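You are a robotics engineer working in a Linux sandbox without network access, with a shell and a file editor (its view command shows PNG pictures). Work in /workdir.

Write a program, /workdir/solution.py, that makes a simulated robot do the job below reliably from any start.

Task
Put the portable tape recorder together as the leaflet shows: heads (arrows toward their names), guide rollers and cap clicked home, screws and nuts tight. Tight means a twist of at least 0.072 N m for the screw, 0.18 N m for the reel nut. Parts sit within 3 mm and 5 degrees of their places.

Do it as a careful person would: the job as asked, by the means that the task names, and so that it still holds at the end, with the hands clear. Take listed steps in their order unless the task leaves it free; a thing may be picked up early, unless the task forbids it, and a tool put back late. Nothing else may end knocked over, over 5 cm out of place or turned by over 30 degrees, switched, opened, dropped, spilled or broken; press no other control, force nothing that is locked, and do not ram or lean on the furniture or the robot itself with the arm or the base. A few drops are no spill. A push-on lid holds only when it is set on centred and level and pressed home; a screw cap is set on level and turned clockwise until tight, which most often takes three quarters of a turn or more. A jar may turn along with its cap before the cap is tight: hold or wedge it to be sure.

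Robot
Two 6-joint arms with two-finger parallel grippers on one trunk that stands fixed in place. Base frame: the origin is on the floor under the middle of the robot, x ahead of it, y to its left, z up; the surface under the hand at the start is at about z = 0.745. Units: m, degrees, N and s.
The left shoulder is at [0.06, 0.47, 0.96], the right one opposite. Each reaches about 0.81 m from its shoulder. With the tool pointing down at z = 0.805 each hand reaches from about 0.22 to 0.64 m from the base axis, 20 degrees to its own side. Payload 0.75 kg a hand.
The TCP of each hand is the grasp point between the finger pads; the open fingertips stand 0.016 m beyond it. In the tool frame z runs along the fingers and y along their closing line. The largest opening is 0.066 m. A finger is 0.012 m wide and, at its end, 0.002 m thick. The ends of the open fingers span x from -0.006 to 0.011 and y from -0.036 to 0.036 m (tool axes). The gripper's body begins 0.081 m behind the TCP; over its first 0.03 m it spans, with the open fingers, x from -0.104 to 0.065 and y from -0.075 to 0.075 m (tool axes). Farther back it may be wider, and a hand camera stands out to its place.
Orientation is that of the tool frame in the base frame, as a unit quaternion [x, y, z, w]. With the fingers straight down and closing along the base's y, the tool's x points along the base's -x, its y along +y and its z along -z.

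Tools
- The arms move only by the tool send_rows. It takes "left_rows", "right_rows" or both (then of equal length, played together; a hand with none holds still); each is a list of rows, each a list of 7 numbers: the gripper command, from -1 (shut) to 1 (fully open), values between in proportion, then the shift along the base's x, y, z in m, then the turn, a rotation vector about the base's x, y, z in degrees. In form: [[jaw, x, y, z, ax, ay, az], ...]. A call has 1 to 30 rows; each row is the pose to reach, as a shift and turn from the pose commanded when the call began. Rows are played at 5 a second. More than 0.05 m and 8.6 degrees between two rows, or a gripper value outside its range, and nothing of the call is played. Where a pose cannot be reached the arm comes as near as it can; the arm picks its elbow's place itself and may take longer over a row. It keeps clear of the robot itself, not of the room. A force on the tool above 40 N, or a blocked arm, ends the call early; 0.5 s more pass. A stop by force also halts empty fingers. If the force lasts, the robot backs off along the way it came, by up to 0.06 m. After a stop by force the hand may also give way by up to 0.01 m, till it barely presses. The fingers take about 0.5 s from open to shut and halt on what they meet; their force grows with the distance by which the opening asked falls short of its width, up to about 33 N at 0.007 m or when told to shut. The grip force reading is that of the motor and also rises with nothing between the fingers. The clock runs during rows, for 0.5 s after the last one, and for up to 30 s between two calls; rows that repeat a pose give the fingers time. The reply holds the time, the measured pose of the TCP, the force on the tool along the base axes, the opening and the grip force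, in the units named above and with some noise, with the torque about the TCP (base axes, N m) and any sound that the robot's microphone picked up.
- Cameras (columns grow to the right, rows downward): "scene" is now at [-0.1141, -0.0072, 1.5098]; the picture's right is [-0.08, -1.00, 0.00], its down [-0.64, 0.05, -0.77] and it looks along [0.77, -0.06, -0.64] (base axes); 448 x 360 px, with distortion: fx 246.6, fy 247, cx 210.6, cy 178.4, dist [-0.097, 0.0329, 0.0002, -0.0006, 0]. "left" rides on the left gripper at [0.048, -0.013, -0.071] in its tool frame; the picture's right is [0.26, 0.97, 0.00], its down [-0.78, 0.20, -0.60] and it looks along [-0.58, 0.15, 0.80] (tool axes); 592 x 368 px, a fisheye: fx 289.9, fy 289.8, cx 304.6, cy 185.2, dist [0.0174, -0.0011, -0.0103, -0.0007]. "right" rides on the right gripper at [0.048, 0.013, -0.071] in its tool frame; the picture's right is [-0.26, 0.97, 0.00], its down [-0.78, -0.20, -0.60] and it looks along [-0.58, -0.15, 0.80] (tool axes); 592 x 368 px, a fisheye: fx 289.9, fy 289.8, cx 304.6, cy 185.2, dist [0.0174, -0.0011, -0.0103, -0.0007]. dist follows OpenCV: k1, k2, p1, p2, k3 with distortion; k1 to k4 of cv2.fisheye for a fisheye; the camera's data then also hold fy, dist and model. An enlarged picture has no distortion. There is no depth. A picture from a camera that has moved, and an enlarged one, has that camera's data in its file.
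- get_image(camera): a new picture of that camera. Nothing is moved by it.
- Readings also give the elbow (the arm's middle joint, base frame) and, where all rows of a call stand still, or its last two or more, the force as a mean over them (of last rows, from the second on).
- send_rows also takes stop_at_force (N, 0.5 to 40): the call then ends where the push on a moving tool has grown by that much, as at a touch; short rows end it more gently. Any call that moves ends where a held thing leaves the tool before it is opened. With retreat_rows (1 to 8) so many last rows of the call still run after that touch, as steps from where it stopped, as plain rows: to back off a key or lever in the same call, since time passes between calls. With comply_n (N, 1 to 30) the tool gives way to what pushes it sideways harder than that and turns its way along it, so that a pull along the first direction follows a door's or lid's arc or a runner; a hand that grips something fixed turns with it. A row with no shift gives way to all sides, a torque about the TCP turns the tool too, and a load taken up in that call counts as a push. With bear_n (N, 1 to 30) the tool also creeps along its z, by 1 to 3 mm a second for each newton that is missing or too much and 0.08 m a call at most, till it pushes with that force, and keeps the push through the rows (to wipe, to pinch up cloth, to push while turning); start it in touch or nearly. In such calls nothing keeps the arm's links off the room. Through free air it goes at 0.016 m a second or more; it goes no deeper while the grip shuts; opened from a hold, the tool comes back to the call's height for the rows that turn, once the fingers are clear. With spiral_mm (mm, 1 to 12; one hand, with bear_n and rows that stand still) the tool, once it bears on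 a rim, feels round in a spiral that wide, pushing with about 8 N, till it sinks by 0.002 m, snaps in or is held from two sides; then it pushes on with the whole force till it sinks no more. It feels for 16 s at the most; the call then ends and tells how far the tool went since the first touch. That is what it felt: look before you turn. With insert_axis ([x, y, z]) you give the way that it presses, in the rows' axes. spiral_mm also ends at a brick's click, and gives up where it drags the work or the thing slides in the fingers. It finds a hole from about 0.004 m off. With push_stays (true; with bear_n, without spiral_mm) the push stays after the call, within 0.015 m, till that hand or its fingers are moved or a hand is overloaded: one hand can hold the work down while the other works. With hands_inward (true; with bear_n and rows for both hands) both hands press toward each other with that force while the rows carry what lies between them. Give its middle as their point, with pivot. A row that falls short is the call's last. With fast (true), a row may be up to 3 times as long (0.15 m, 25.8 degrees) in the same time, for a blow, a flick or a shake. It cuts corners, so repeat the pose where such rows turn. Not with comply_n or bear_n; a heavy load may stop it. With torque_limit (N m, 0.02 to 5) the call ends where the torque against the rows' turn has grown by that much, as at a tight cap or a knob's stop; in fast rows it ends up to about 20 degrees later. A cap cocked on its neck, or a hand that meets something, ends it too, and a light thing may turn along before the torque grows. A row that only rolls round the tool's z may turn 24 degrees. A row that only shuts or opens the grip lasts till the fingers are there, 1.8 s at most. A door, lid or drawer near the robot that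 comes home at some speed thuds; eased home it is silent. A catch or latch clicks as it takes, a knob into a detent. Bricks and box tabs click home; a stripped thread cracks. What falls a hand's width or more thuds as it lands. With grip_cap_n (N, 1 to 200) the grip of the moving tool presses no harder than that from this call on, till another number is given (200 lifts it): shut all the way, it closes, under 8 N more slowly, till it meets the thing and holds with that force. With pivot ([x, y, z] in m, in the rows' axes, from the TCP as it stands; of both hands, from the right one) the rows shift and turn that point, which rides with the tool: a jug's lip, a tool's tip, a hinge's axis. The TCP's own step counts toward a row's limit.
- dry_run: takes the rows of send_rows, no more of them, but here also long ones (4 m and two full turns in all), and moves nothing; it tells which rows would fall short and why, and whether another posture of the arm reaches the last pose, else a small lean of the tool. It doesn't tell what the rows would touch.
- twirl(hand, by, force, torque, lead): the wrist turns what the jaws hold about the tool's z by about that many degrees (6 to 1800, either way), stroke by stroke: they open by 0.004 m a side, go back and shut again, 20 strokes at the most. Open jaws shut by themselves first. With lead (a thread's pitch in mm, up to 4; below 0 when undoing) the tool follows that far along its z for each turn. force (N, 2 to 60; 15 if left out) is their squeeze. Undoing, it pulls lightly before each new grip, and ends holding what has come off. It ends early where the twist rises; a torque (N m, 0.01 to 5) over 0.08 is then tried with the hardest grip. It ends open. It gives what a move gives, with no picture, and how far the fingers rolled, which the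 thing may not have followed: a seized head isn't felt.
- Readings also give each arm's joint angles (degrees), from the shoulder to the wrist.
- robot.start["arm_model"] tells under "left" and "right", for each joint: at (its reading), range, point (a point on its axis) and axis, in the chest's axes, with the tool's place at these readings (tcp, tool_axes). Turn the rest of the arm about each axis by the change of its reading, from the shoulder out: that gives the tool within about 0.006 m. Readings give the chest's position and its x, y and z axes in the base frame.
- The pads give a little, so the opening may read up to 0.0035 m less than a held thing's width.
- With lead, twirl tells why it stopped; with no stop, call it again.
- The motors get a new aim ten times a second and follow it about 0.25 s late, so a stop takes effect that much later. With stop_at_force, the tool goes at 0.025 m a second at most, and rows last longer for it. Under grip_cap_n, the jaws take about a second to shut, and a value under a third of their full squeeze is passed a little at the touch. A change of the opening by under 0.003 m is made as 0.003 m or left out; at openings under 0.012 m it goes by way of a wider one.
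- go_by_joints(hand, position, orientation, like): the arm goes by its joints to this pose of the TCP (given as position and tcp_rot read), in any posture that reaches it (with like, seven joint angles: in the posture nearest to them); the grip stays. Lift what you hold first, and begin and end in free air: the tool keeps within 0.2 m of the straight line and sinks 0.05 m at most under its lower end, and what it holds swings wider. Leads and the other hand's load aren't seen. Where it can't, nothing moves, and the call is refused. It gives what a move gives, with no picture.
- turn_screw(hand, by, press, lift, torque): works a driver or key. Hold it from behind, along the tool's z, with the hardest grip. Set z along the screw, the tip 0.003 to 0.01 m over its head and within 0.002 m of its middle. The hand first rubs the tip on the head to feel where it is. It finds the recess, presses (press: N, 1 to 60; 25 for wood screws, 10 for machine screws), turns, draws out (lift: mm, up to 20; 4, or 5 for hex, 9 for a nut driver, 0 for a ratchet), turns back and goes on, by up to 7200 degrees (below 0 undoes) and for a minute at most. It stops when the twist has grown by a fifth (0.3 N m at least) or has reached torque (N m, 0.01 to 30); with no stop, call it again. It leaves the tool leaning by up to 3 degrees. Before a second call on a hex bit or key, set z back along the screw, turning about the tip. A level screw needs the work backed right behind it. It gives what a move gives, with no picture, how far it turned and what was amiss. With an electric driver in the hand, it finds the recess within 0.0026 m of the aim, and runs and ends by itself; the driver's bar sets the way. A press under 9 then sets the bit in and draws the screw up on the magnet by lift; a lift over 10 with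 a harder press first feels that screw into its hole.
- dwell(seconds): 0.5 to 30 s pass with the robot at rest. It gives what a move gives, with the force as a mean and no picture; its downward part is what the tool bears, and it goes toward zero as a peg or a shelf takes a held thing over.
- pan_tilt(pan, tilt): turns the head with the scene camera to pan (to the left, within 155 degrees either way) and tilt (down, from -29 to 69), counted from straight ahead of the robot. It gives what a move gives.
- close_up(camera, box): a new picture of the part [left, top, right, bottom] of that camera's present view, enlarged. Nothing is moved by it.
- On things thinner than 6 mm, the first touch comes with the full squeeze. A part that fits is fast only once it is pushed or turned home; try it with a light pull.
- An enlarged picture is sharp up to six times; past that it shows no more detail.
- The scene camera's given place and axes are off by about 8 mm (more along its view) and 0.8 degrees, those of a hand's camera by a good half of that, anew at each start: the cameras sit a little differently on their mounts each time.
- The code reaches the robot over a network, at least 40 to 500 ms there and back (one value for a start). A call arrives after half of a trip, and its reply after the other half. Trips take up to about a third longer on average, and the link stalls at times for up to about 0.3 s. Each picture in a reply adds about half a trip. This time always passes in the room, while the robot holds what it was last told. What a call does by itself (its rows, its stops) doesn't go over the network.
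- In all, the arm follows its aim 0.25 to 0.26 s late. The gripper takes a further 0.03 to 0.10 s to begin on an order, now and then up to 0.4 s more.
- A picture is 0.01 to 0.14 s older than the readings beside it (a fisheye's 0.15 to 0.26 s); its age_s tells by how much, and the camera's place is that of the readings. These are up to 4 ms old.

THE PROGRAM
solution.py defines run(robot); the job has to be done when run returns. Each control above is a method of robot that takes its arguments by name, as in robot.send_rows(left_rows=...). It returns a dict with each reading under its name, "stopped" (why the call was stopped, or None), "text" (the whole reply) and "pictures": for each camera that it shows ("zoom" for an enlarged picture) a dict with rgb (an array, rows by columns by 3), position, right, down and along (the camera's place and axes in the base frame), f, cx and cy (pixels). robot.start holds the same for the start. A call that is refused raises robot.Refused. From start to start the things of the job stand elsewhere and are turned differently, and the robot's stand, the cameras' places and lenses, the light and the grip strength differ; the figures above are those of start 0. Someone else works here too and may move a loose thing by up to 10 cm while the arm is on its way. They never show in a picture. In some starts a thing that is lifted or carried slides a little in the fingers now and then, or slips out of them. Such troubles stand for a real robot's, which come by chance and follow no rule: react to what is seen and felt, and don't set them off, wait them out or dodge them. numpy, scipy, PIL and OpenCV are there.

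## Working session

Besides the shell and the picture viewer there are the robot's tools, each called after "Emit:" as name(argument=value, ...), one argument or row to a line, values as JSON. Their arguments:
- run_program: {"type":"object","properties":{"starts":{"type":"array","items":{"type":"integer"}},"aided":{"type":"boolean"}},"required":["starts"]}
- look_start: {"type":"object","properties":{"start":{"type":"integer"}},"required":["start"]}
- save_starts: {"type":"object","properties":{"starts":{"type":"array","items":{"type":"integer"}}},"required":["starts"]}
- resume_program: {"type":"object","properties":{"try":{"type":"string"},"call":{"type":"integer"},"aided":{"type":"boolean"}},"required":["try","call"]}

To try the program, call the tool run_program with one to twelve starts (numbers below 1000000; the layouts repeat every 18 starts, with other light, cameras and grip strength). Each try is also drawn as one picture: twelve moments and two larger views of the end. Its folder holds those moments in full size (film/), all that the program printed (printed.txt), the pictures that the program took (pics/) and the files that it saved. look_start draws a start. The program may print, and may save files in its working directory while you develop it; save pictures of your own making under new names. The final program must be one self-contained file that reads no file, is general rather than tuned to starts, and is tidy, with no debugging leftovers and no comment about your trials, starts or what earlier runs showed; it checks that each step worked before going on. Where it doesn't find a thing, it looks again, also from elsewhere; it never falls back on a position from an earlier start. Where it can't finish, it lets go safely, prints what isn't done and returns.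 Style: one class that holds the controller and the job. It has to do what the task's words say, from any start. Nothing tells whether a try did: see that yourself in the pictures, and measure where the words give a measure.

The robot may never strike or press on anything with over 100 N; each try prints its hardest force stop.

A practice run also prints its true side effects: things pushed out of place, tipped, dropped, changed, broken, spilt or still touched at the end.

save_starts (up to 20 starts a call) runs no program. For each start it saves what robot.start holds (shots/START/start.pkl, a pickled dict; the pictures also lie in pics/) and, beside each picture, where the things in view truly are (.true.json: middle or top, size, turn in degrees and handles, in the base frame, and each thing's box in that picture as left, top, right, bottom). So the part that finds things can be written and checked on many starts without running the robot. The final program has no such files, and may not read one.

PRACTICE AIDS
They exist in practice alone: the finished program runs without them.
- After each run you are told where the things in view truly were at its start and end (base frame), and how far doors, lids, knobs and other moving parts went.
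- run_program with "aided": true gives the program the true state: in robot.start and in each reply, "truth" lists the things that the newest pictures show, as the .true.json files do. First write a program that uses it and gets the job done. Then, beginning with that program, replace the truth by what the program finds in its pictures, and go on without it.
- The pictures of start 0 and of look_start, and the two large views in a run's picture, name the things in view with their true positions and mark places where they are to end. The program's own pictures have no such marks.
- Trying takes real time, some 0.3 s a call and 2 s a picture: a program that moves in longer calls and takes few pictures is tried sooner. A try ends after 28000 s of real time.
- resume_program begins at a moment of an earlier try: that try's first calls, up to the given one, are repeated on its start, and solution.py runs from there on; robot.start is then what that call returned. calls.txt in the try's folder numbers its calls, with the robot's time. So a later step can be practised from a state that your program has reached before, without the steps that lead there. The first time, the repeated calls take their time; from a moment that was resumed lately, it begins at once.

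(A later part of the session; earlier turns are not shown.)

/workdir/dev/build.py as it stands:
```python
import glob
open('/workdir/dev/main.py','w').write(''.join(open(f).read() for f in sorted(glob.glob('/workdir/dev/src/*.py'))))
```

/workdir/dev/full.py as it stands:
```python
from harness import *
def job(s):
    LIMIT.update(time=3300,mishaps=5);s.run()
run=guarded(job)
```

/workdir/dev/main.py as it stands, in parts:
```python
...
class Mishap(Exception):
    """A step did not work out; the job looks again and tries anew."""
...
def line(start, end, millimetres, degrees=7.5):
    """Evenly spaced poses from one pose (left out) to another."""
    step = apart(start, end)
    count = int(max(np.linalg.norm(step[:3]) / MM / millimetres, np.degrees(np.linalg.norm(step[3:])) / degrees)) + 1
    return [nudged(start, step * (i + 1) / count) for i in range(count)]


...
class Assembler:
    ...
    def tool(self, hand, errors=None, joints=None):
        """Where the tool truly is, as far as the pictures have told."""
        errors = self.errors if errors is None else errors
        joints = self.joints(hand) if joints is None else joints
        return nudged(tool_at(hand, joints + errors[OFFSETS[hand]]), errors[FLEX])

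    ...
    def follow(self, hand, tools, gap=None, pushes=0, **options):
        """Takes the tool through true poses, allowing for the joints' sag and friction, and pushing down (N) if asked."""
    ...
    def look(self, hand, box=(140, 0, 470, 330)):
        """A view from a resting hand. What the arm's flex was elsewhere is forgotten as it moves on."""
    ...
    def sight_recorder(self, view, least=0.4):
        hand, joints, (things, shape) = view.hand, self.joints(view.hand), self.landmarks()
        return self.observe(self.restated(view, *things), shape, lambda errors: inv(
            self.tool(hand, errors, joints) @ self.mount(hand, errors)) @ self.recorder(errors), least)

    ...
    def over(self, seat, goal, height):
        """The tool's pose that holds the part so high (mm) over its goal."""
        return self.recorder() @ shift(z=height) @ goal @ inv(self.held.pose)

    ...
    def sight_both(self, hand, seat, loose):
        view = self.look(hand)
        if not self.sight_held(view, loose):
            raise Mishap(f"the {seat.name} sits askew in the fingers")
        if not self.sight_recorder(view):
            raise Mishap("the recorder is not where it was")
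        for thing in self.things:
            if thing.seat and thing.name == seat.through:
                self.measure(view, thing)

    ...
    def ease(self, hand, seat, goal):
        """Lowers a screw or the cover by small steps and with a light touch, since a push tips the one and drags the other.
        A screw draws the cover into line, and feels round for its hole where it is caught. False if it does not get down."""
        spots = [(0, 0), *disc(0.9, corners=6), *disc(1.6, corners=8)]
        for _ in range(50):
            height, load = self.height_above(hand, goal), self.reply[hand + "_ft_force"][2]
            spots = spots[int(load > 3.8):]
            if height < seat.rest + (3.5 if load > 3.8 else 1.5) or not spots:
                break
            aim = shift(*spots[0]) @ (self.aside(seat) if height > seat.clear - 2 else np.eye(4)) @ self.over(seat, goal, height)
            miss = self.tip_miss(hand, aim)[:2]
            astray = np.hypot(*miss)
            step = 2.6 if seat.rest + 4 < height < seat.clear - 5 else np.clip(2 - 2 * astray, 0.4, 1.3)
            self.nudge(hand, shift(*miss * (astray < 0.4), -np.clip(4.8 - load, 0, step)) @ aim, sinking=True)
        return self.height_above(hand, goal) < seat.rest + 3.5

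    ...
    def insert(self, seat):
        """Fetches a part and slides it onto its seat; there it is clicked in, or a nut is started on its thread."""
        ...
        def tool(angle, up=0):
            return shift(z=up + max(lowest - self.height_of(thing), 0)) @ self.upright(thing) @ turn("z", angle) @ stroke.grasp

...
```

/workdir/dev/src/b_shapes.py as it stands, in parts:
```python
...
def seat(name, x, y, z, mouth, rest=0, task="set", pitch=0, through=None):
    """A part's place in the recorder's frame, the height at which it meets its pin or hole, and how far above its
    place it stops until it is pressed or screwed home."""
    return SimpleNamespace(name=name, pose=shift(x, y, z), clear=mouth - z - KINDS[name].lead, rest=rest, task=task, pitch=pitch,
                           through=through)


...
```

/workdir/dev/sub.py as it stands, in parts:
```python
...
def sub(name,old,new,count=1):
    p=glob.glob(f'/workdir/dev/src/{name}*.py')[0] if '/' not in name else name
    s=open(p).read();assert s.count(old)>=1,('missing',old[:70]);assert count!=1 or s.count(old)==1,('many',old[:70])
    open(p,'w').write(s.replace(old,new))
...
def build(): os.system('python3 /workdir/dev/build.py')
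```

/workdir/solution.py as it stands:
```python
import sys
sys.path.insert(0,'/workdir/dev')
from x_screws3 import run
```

View /workdir/dev/m.png

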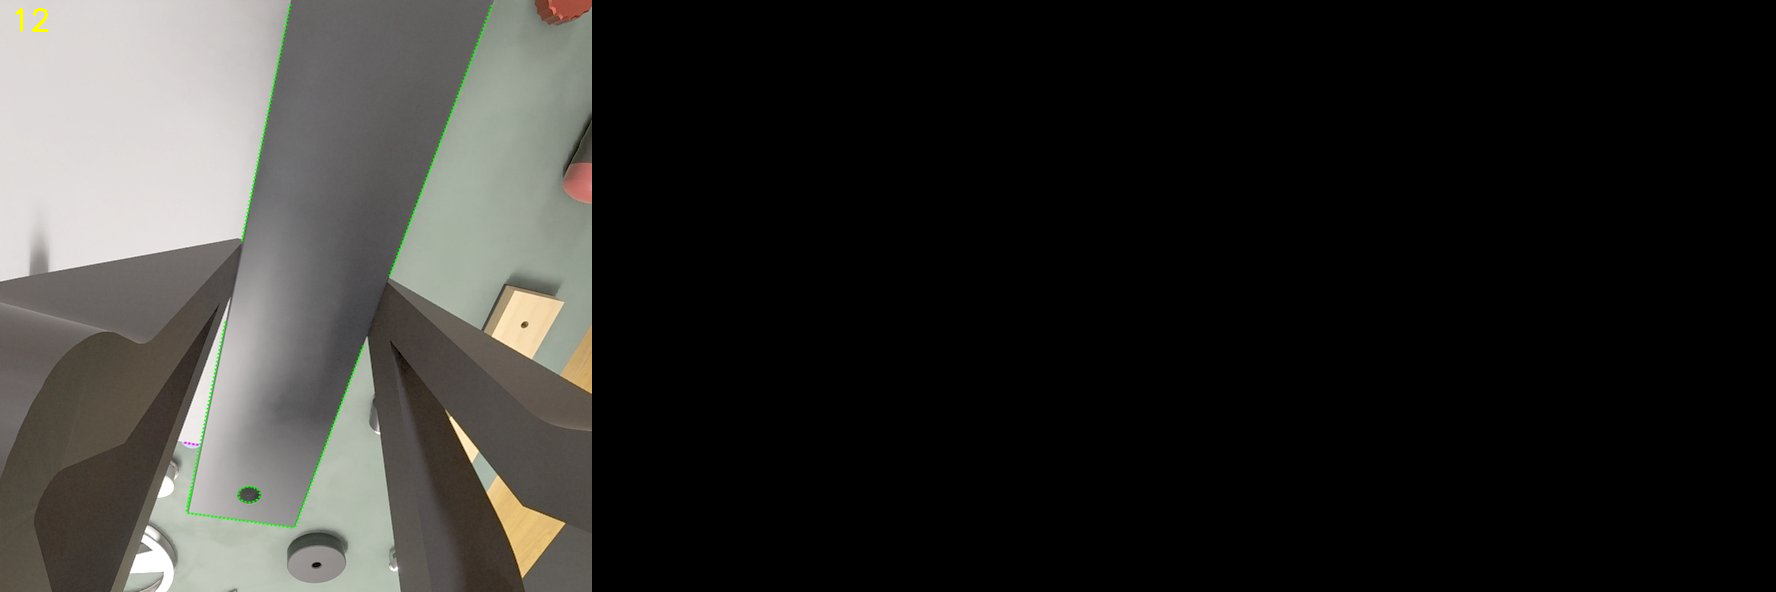

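```bash
cd /workdir/dev; cp -r src src_034; cat > /tmp/ed.py <<'EOF'
from sub import *
sub('f_job','''        if not self.sight_recorder(view):
            raise Mishap("the recorder is not where it was")''','''        if not (self.sight_recorder(view) or self.sight_recorder(self.look(hand, (60, 0, 540, 368)))):
            raise Mishap("the recorder is not where it was")''')
sub('f_job','''        for _ in range(50):
            height, load''','''        if not seat.through:
            self.follow(hand, line(self.tool(hand), self.over(seat, goal, 22), 2))
        for _ in range(55):
            height, load''')
build()
EOF
cp /tmp/ed.py ed_tmp.py; python3 ed_tmp.py; rm ed_tmp.py; cat sub.py; cat t_sum.sh; for r in /workdir/runs/031*; do echo $r $(grep -E "END" $r/log.txt); grep -E "MISHAP" $r/log.txt; done
```

```text
"""usage: from sub import sub; sub('e_robot', old, new)"""
import glob,os
def sub(name,old,new,count=1):
    p=glob.glob(f'/workdir/dev/src/{name}*.py')[0] if '/' not in name else name
    s=open(p).read();assert s.count(old)>=1,('missing',old[:70]);assert count!=1 or s.count(old)==1,('many',old[:70])
    open(p,'w').write(s.replace(old,new))
def cut(name,start,end,new):
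    p=glob.glob(f'/workdir/dev/src/{name}*.py')[0] if '/' not in name else name
    s=open(p).read();a=s.index(start);b=s.index(end,a+1) if end else len(s);open(p,'w').write(s[:a]+new+s[b:])
def build(): os.system('python3 /workdir/dev/build.py')
for d in /workdir/runs/$1*; do echo -n "${d: -3}: "; grep -E "=====|EASE|MISHAP|CRASH|END|TAKE|MEASURE head cover.*$2" $d/log.txt | grep -v "MEASURE" | sed -E 's/ +/ /g; s/ cost [0-9.]+ rise [0-9.]+//; s/ last.*//; s/ cpu.*//; s/ rest [0-9.]+ clear.*//; s/===== //; s/ lean//; s/TAKE (screw|head cover)/T/; s/head cover/cov/; s/ insert//' | tr '\n' ';' | cut -c1-900; echo; done
/workdir/runs/031_start180 2874 END 17 done; mishaps 0 cpu 179.53 MB 291
/workdir/runs/031_start181 2885 END 17 done; mishaps 2 cpu 202.15 MB 294
  1396 MISHAP pinch roller: stopped in row 10 (right hand): the held thing left the tool; the commanded pose is now the measured one
  1552 MISHAP pinch roller: the pinch roller does not go onto its place
/workdir/runs/031_start182 2387 END 17 done; mishaps 1 cpu 181.09 MB 297
  1518 MISHAP reel table: the reel table is not where it was
/workdir/runs/031_start184 3311 END 15 done; mishaps 1 cpu 249.7 MB 336
   204 MISHAP erase head: the head cover is not where it was
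/workdir/runs/031_start186 323 END 0 done; mishaps 5 cpu 165.74 MB 306
   144 MISHAP erase head: stopped in row 3 (left hand): the held thing left the tool; the commanded pose is now the measured one
   189 MISHAP erase head: there is no way to bring the erase head to its place
   233 MISHAP erase head: there is no way to bring the erase head to its place
   276 MISHAP erase head: there is no way to bring the erase head to its place
   323 MISHAP erase head: there is no way to bring the erase head to its place
/workdir/runs/031_start187 2262 END 13 done; mishaps 7 cpu 223.61 MB 345
   331 MISHAP playback head: the playback head is not where it was
  1563 MISHAP reel table: the reel table does not go onto its place
  1786 MISHAP empty reel: the empty reel does not show on its place
  1927 MISHAP empty reel: the empty reel does not go onto its place
  1978 MISHAP empty reel: the empty reel is not where it was
  2118 MISHAP empty reel: the empty reel does not go onto its place
  2262 MISHAP empty reel: the empty reel does not go onto its place
/workdir/runs/031_start189 2687 END 17 done; mishaps 0 cpu 173.36 MB 311
/workdir/runs/031_start190 2752 END 17 done; mishaps 1 cpu 265.54 MB 336
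  1886 MISHAP empty reel: stopped in row 8 (left hand): the held thing left the tool; the commanded pose is now the measured one
/workdir/runs/031_start192 2520 END 17 done; mishaps 2 cpu 199.83 MB 335
   302 MISHAP playback head: the playback head is not where it was
   471 MISHAP head cover: stopped in row 5 (left hand): the held thing left the tool; the commanded pose is now the measured one
/workdir/runs/031_start194 3206 END 17 done; mishaps 1 cpu 211.45 MB 296
   692 MISHAP screw: the screw is not between the fingers
/workdir/runs/031_start196 2812 END 17 done; mishaps 1 cpu 189.83 MB 312
   138 MISHAP erase head: the erase head is not where it was
/workdir/runs/031_start197 857 END 4 done; mishaps 5 cpu 155.77 MB 344
   678 MISHAP screw: the screw does not show on its place
   805 MISHAP screw: the screw does not show on its place
   849 MISHAP screw: the screw is not where it was
   857 MISHAP screw: a place to look from is out of reach
   857 MISHAP screw: a place to look from is out of reach
```

```bash
cd /workdir/dev; cat dbg.py; cat tf.py | head -60; grep -hoE "heard: [a-z ]+" /workdir/runs/031*/log.txt | sort | uniq -c; grep -h "##" /workdir/runs/031*/log.txt | sed -E 's/^ *[0-9]+ +## [0-9]+ //; s/[0-9.]+/N/g' | cut -c1-120 | sort | uniq -c | sort -rn | head -20
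```

```text
import sys,pickle,time,glob,json; sys.path.insert(0,'/workdir/dev')
from main import *
import main
np.set_printoptions(precision=2,suppress=True,linewidth=200)
def sheet(ims,cols,name='/workdir/dev/m.png',size=None):
    if size: ims=[cv2.resize(i,size,interpolation=cv2.INTER_AREA) for i in ims]
    h=max(i.shape[0] for i in ims);w=max(i.shape[1] for i in ims);M=np.zeros((h*((len(ims)+cols-1)//cols),w*cols,3),np.uint8)
    for k,i in enumerate(ims): M[h*(k//cols):,w*(k%cols):][:i.shape[0],:i.shape[1]]=i
    cv2.imwrite(name,M[...,::-1])
def draw(view,shape,pose,im=None,col=(255,0,0),r=12):
    im=(np.sqrt(view.rgb/255)*255).astype(np.uint8) if im is None else im
    p,_=outline(view,shape,pose,4,2000)
    for u in pixels(view,carry(pose,p)): cv2.circle(im,tuple(np.round(u*16).astype(int).tolist()),r,col,-1,cv2.LINE_AA,4)
    return im
def truth_of(s):
    th={}
    for f in glob.glob(f'/workdir/shots/{s%18}/pics/*.true.json'):
        d=json.load(open(f));d=d if isinstance(d,list) else d.get('things',d)
        for t in d: th[(t['name'],tuple(t['centre']))]=t
    return list(th.values())
def view_of(path):
    d=pickle.load(open('/workdir/runs/'+path+'.pkl','rb'))
    if 'jpg' in d: d['rgb']=np.ascontiguousarray(cv2.imdecode(d['jpg'],1)[...,::-1])
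    v=make_view(d,d['pose'],placed(fingers_shape(d['gap'],75,1),d['tool']) if 'tool' in d else ());v.d=d;return v
def mmdeg(s): return (np.array(s)*[1e3,1e3,1e3,57.3,57.3,57.3]).round(1)
import sys,os;sys.path.insert(0,'/workdir/dev')
from fake import *
import harness,importlib
exp=importlib.import_module(sys.argv[1])
real=harness._fit
harness._fit=lambda v,s,g,c,k=4: SimpleNamespace(pose=g,score=.9,information=np.eye(6)*1e6,points=100) if hasattr(v,'hand') or v.size[0]==592 else real(v,s,g,c,k)
rf=main.find
def find(v,t,rests,p,*a):
    if not hasattr(v,'hand'): return rf(v,t,rests,p,*a)
    rf(v,t,rests[:1],p,*a);s=harness.A[0];th=min(s.things,key=lambda x:np.linalg.norm(s.pose_of(x)[:2,3]-p[:2]));r=main.fit(v,t.shape,s.pose_of(th),None);r.colour=.8;return r
main.find=find

main.Assembler.holds=lambda s,h,t: True
f=Fake(harness.START);f.width=lambda:.018
exp.run(f)
     63 heard: snap
      2 heard: thud
     63 ['heard: snap']
      2 ['heard: thud']
      1 ["right hand out of reach, approached as far as the arm can: row N (row N: the arm can't take that pose from this postur
      1 ["left hand out of reach, approached as far as the arm can: row N (row N: the arm would meet the robot's body; short by 
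```

```bash
cd /workdir; cat dev/src/d_plan.py
```

```text
# ---------------------------------------------------------------- choosing grasps
# A relief is a map of the heights of everything on the table, in cells of a millimetre.

LEANS, TURNS = np.arange(-140, 141, 5), np.arange(-240, 241, 10)
PAD_MIDDLE, PAD_HALF, FINGERTIP, LEAST_OVERLAP = 2.9, 5, 16, 5
CLICK = 32  # N
PARKING_SPOTS = [(0.42, 0), (0.33, 0), (0.36, 0.14), (0.36, -0.14), (0.42, 0.3), (0.42, -0.3)]


def cells(points):
    return ((points[..., :2] - MAP_CORNER) / MM).astype(np.int32).clip(0, np.array(MAP_SIZE) - 1)


def heights_at(relief, points):
    cell = cells(points)
    return relief[cell[..., 0], cell[..., 1]]


def reliefs_of(floor, shape):
    """The relief with its things grown by 1, 4 and 12 mm."""
    relief = floor.copy()
    for body in sorted(lumps(shape), key=lambda body: body.points[:, 2].max()):
        cv2.fillConvexPoly(relief, cv2.convexHull(cells(body.points)[:, ::-1].copy()), float(body.points[:, 2].max()))
    return [cv2.dilate(relief, cv2.getStructuringElement(cv2.MORPH_ELLIPSE, (2 * grown + 1,) * 2)) for grown in (1, 4, 12)]


def headroom(relief, poses, points):
    """For each pose, how far (mm) the lowest of some points that ride with it stays above a relief."""
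    lowest = []
    for some in np.array_split(np.float32(poses), len(poses) // 1000 + 1):
        spots = np.float32(points) @ some[:, :3, :3].transpose(0, 2, 1) + some[:, None, :3, 3]
        lowest.append((spots[..., 2] - heights_at(relief, spots)).min(1))
    return np.concatenate(lowest) / MM


def tools_for(holds, leans, room, bite=9):
    """Tool poses that take holds with the middle of the pads, or nearer their lower corner where room (mm) is short,
    and no farther than `bite` from the fingertips."""
    tools = holds @ leaning(0, leans)
    sine, cosine = tools[..., 2, 0], np.maximum(-tools[..., 2, 2], 0.3)
    inset = np.minimum(PAD_HALF, 0.5 * room / np.maximum(abs(sine), 1e-3))
    x, z = PAD_MIDDLE - np.sign(sine) * (PAD_HALF - inset), FINGERTIP - np.minimum((room - inset * abs(sine)) / cosine, bite)
    tools[..., :3, 3] -= (x[..., None] * tools[..., :3, 0] + z[..., None] * tools[..., :3, 2]) * MM
    return tools


def rise_for(tools, reliefs, gap, give):
    """How far (mm) tool poses must be raised for the fingertips to clear what stands around, how far they would be for
    comfort, and which of the two to take if they may be raised by `give`."""
    needed, wished = (np.maximum(-headroom(relief, tools, hand_points(gap)[0]), 0) for relief in reliefs[:2])
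    return needed, wished, np.where(wished > give, needed, wished)


def tool_costs(hand, tools, reliefs, gap, give=1, push=0):
    """How bad tool poses are for an arm, if they may be raised by `give` mm over what stands around; infinite if unfit."""
    flat = tools.reshape(-1, 4, 4)
    costs = ramp(180 - tilt_of(flat), 5, 61) + np.where(abs(flat[:, 2, 1]) < 0.25, 0, np.inf)
    able = np.isfinite(costs)
    costs[able] += strain(hand, flat[able], push)
    able = np.isfinite(costs)
    flat, body = flat[able], hand_points(gap)[1]
    needed, wished, rise = rise_for(flat, reliefs, gap, give)
    spare = [headroom(relief, flat, body) + rise for relief in reliefs]
    costs[able] += (np.where((needed > give) | (spare[0] < 1), np.inf, 0.15 * needed) + 0.1 * wished.clip(max=8)
                    + ((15 - spare[1]).clip(0, 25) / 12) ** 2 + 0.5 * (spare[2] < 3))
    return costs.reshape(tools.shape[:-2])


def copies(part, pose):
    """The poses that are the same as one, for a part that is symmetric about its axis."""
    return pose @ turn("z", np.arange(0, 360, part.period if abs(pose[2, 2]) > 0.9 else 360))


def nearest_copy(part, pose, other):
    alike = copies(part, pose)
    return alike[np.einsum("kij,ij->k", alike[:, :3, :3], other[:3, :3]).argmax()]


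def grasp_costs(part, poses, reliefs, give=1, push=0):
    """Costs by pose, hand, hold and lean."""
    tools = tools_for((poses[:, None] @ part.holds)[:, :, None], LEANS, part.room, part.bite)
    return np.stack([tool_costs(hand, tools, reliefs, part.width + 9, give, push) for hand in HANDS], 1)


def seat_costs(seat, recorder, reliefs):
    """The poses in which a part may go onto its seat, in the recorder's frame, and their costs by grasp."""
    part, yaws = KINDS[seat.name], np.arange(0, 360, 10 if seat.name != "head cover" else 360)
    goals = seat.pose @ turn("z", yaws)
    costs = grasp_costs(part, recorder @ shift(z=seat.rest * (seat.task == "screw")) @ goals, reliefs,
                        push=CLICK * (seat.task == "click"))
    if seat.through:
        costs += np.interp(LEANS, (-50, -40, 0), (0, 2, 4.5))  # from above, the camera sees best where the tip is
    elif seat.task == "screw":
        costs = np.max([np.roll(costs, back, 0) for back in range(6)], 0)
    elif seat.task == "click" and part.period == 360:
        askew = abs(wrapped(yaws))[:, None, None, None]
        costs += np.where(askew <= 10, 0.15 * askew, 14 + askew / 100) + 1.5 * (LEANS > 0)
    return goals, costs


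def within_reach(recorder, floor):
    """Whether the hands can serve all seats of a recorder that stands so with some ease."""
    shape = placed(RECORDER.shape, recorder)
    for each in SEATS:
        if seat_costs(each, recorder, reliefs_of(floor, shape))[1].min() > 3.5:
            return False
        shape += placed(KINDS[each.name].shape, recorder @ each.pose)
    return True


def pin_grasps(recorder, reliefs):
    """The best pair of pins to tow the recorder by: a grasp for each hand, in the recorder's frame."""
    options = []
    for x, y, height in PIN_PAIRS:
        total, grasps = 0, {}
        for hand, side in zip(HANDS, np.sign(recorder[1, 0]) * np.array([1, -1])):
            holds = shift(side * x, y, height) @ turn("z", np.arange(0, 360, 10))
            tools = tools_for(holds[:, None], LEANS, height - 4, 14).reshape(-1, 4, 4)
            costs = tool_costs(hand, recorder @ tools, reliefs, 24)
            grasps[hand], total = tools[costs.argmin()], total + costs.min()
        options.append(SimpleNamespace(cost=total, grasps=grasps))
    return min(options, key=lambda option: option.cost)


def footprint(part):
    """Points all through a part."""
    points = []
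    for body in lumps(part.shape):
        points += [np.linspace(body.points.mean(0), corner, 2 + int(part.radius / 0.008)) for corner in body.points]
    return np.unique((np.vstack(points) / 0.004).round() * 0.004, axis=0)


def parking_poses(part, relief, bare, toppled=False):
    """Ways to put a part down on the bare table or on the deck: for each of some spots and rests, one for each turn.
    A round part that has toppled may be put down on its side."""
    rests = part.rests + [each for each in part.perches if toppled and part.period < 90 and abs(each[2, 2]) < 0.1]
    grid = np.stack(np.mgrid[0.25:0.66:0.008, -0.44:0.44:0.008], -1).reshape(-1, 2)
    yaws, points, groups = np.arange(0, 360, 15), footprint(part), []
    for height, anchors in ((TABLE, PARKING_SPOTS), (TABLE + DECK, PARKING_SPOTS[:1])):
        even = abs(relief - height) < MM
        space = np.minimum(cv2.distanceTransform(np.uint8(even), cv2.DIST_L2, 3) - 10,
                           cv2.distanceTransform(np.uint8(bare | (height > TABLE)), cv2.DIST_L2, 3) - 12)
        spots = grid[heights_at(space, grid) > 0]
        for rest in rests if len(spots) else ():
            turns = turn("z", yaws * (part.period == 360 or rest[2, 2] < 0.9)) @ rest
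            outlines = [cv2.convexHull(np.float32(carry(each, points)[:, :2]))[:, 0] for each in turns]
            clear = np.array([heights_at(space, spots[:, None] + np.vstack(np.linspace(each, np.roll(each, 1, 0), 8))).min(1)
                              for each in outlines])
            for anchor in anchors:
                merit = np.where(clear > 0, np.minimum(clear, 20) * MM, -1) - 0.2 * np.linalg.norm(spots - anchor, axis=1)
                poses = turn("z", yaws) @ rest
                poses[:, :3, 3] += np.c_[spots[merit.argmax(1)], np.full(len(yaws), height)]
                groups.append(poses[merit.max(1) > -0.04])
    return [each for each in groups if len(each)]


def endways(part, pose):
    """A stand-in for a part that lies on its side, to be taken by its two ends and put down as it lies."""
    hold = frame(origin=part.middle) @ inv(frame(pose[:3, :3])) @ turn("z", np.degrees(np.arctan2(-pose[0, 2], pose[1, 2])))
    corners = carry(inv(hold), corners_of(part.shape)) / MM
    return SimpleNamespace(**dict(vars(part), holds=hold @ turn("z", [0, 180]), width=np.ptp(corners[:, 1]), perches=[], bite=9,
                                  room=min(-corners[:, 2].min() - 0.5, 7), rests=[shift(z=-corners[:, 2].min()) @ inv(hold)]))


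def first_leg(part, pose, goals, goal_costs, reliefs, bare=None, barred=()):
    """The first move on the cheapest way from a resting pose to one of the goals, if need be over bare spots on the table."""
    starts = copies(part, pose)
    above_hold = (carry(pose, corners_of(part.shape))[:, 2].max() - (pose @ part.holds)[:, 2, 3].max()) / MM
    give = above_hold + min(part.room, part.bite) - LEAST_OVERLAP
    if part.period < 90 and abs(pose[2, 2]) < 0.9:
        give = min(give, max(part.room - 3, 0.5))
    start_costs = grasp_costs(part, starts, reliefs, give)
    for leg in barred:
        start_costs[:, HANDS.index(leg.hand), :, abs(LEANS - leg.lean) < 8] += 1.5
    ends, end_costs = goals, goal_costs
    if bare is not None and (start_costs.min(0) + goal_costs.min(0)).min() > 3:
        groups = parking_poses(part, reliefs[0], bare, pose[2, 2] < 0.9)
        spots = np.concatenate(groups or [np.zeros((0, 4, 4))])
        costs = grasp_costs(part, spots, reliefs) + 2.0 * (spots[:, 2, 3] > TABLE + DECK / 2)[:, None, None, None]
        leaving = np.concatenate([np.broadcast_to(block.min(0), block.shape) if part.period < 90 and abs(each[0, 2, 2]) > 0.9
                                  else block for each, block in zip(groups, np.split(costs, np.cumsum([len(g) for g in groups])))]
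                                 or [costs])
        ends = np.concatenate([goals, spots])
        for _ in range(3):
            onward = (leaving + end_costs.min(0)).min((1, 2, 3)) + 2.5
            end_costs = np.concatenate([goal_costs, costs + onward[:, None, None, None]])
    totals = start_costs.min(0) + end_costs.min(0)
    hand, hold, lean = np.unravel_index(totals.argmin(), totals.shape)
    start, end = (each[:, hand, hold, lean].argmin() for each in (start_costs, end_costs))
    tool = tools_for(starts[start] @ part.holds[hold], LEANS[[lean]], part.room, part.bite)
    rise = rise_for(tool, reliefs, part.width + 9, give)[2][0]
    return SimpleNamespace(cost=totals.min(), rise=rise, hand=HANDS[hand], hold=part.holds[hold], lean=LEANS[lean],
                           start=starts[start], end=ends[end], last=end < len(goals))


def best_stroke(part, pose, reliefs, penalty, anywhere):
    """The hand, grasp and turn (degrees) that turn a fitted part best, with a penalty for each of the TURNS."""
    costs = grasp_costs(part, pose @ turn("z", np.arange(0, 360, 10)), reliefs, push=CLICK * (not anywhere))
    back, forth = (np.maximum.accumulate([np.roll(costs, -way * step, 0) for step in range(25)]) for way in (-1, 1))
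    totals = np.concatenate([back[:0:-1], forth])[:, :36 if anywhere else 1] + penalty[:, None, None, None, None]
    by, start, hand, hold, lean = np.unravel_index(totals.argmin(), totals.shape)
    return SimpleNamespace(cost=totals.min(), hand=HANDS[hand], by=TURNS[by],
                           grasp=tools_for(turn("z", 10 * start) @ part.holds[hold], LEANS[lean], part.room, part.bite))
```

```bash
cd /workdir/dev; sed -i 's/time=3300,mishaps=5/time=3500,mishaps=6/' full.py; cat > bundle.py <<'EOF'
"""dev only: one file that holds the program and the logging harness"""
import sys
out=['import sys,types']
for name in ('main','dbg','harness',sys.argv[1]):
    src=open(f'/workdir/dev/{name}.py').read().replace("; sys.path.insert(0,'/workdir/dev')",'')
    out.append(f"_m=sys.modules[{name!r}]=types.ModuleType({name!r});exec(compile({src!r},{name+'.py'!r},'exec'),_m.__dict__)")
out.append('run=_m.run')
open('/workdir/solution.py','w').write('\n'.join(out)+'\n')
EOF
python3 bundle.py full; ls -la /workdir/solution.py; cd /tmp/fake/start3 && python3 -c "
import runpy; d=runpy.run_path('/workdir/solution.py'); print(d['run'])"; (time timeout 550 python3 /workdir/dev/tf.py full) 2>&1 | tail -5; grep -E "CRASH|MISHAP|END|EASE" log.txt | cut -c1-150
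```

```text
-rw-r--r-- 1 agent agent 139163 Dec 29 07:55 /workdir/solution.py
<function guarded.<locals>.run at 0x7fe44d8b76a0>
[42, 139, 132, 211][120, 139, 210, 211][199, 139, 289, 211][277, 139, 367, 211][42, 182, 132, 254][120, 182, 210, 254][199, 182, 289, 254][277, 182, 367, 254]reel nut: the reel nut is not tight yet

real	1m43.597s
user	2m20.851s
sys	0m0.411s
   383   EASE True 0.38 rest 0 clear 31
   472   EASE True 6.19 rest 5 clear 17.5
   542   EASE True 5.87 rest 5 clear 17.5
  1698 MISHAP reel nut: the reel nut is not tight yet
  1739 MISHAP reel nut: the reel nut is not tight yet
  1779 MISHAP reel nut: the reel nut is not tight yet
  1820 MISHAP reel nut: the reel nut is not tight yet
  1860 MISHAP reel nut: the reel nut is not tight yet
  1901 MISHAP reel nut: the reel nut is not tight yet
  1901 END 15 done; mishaps 6 cpu 141.17 MB 300
```

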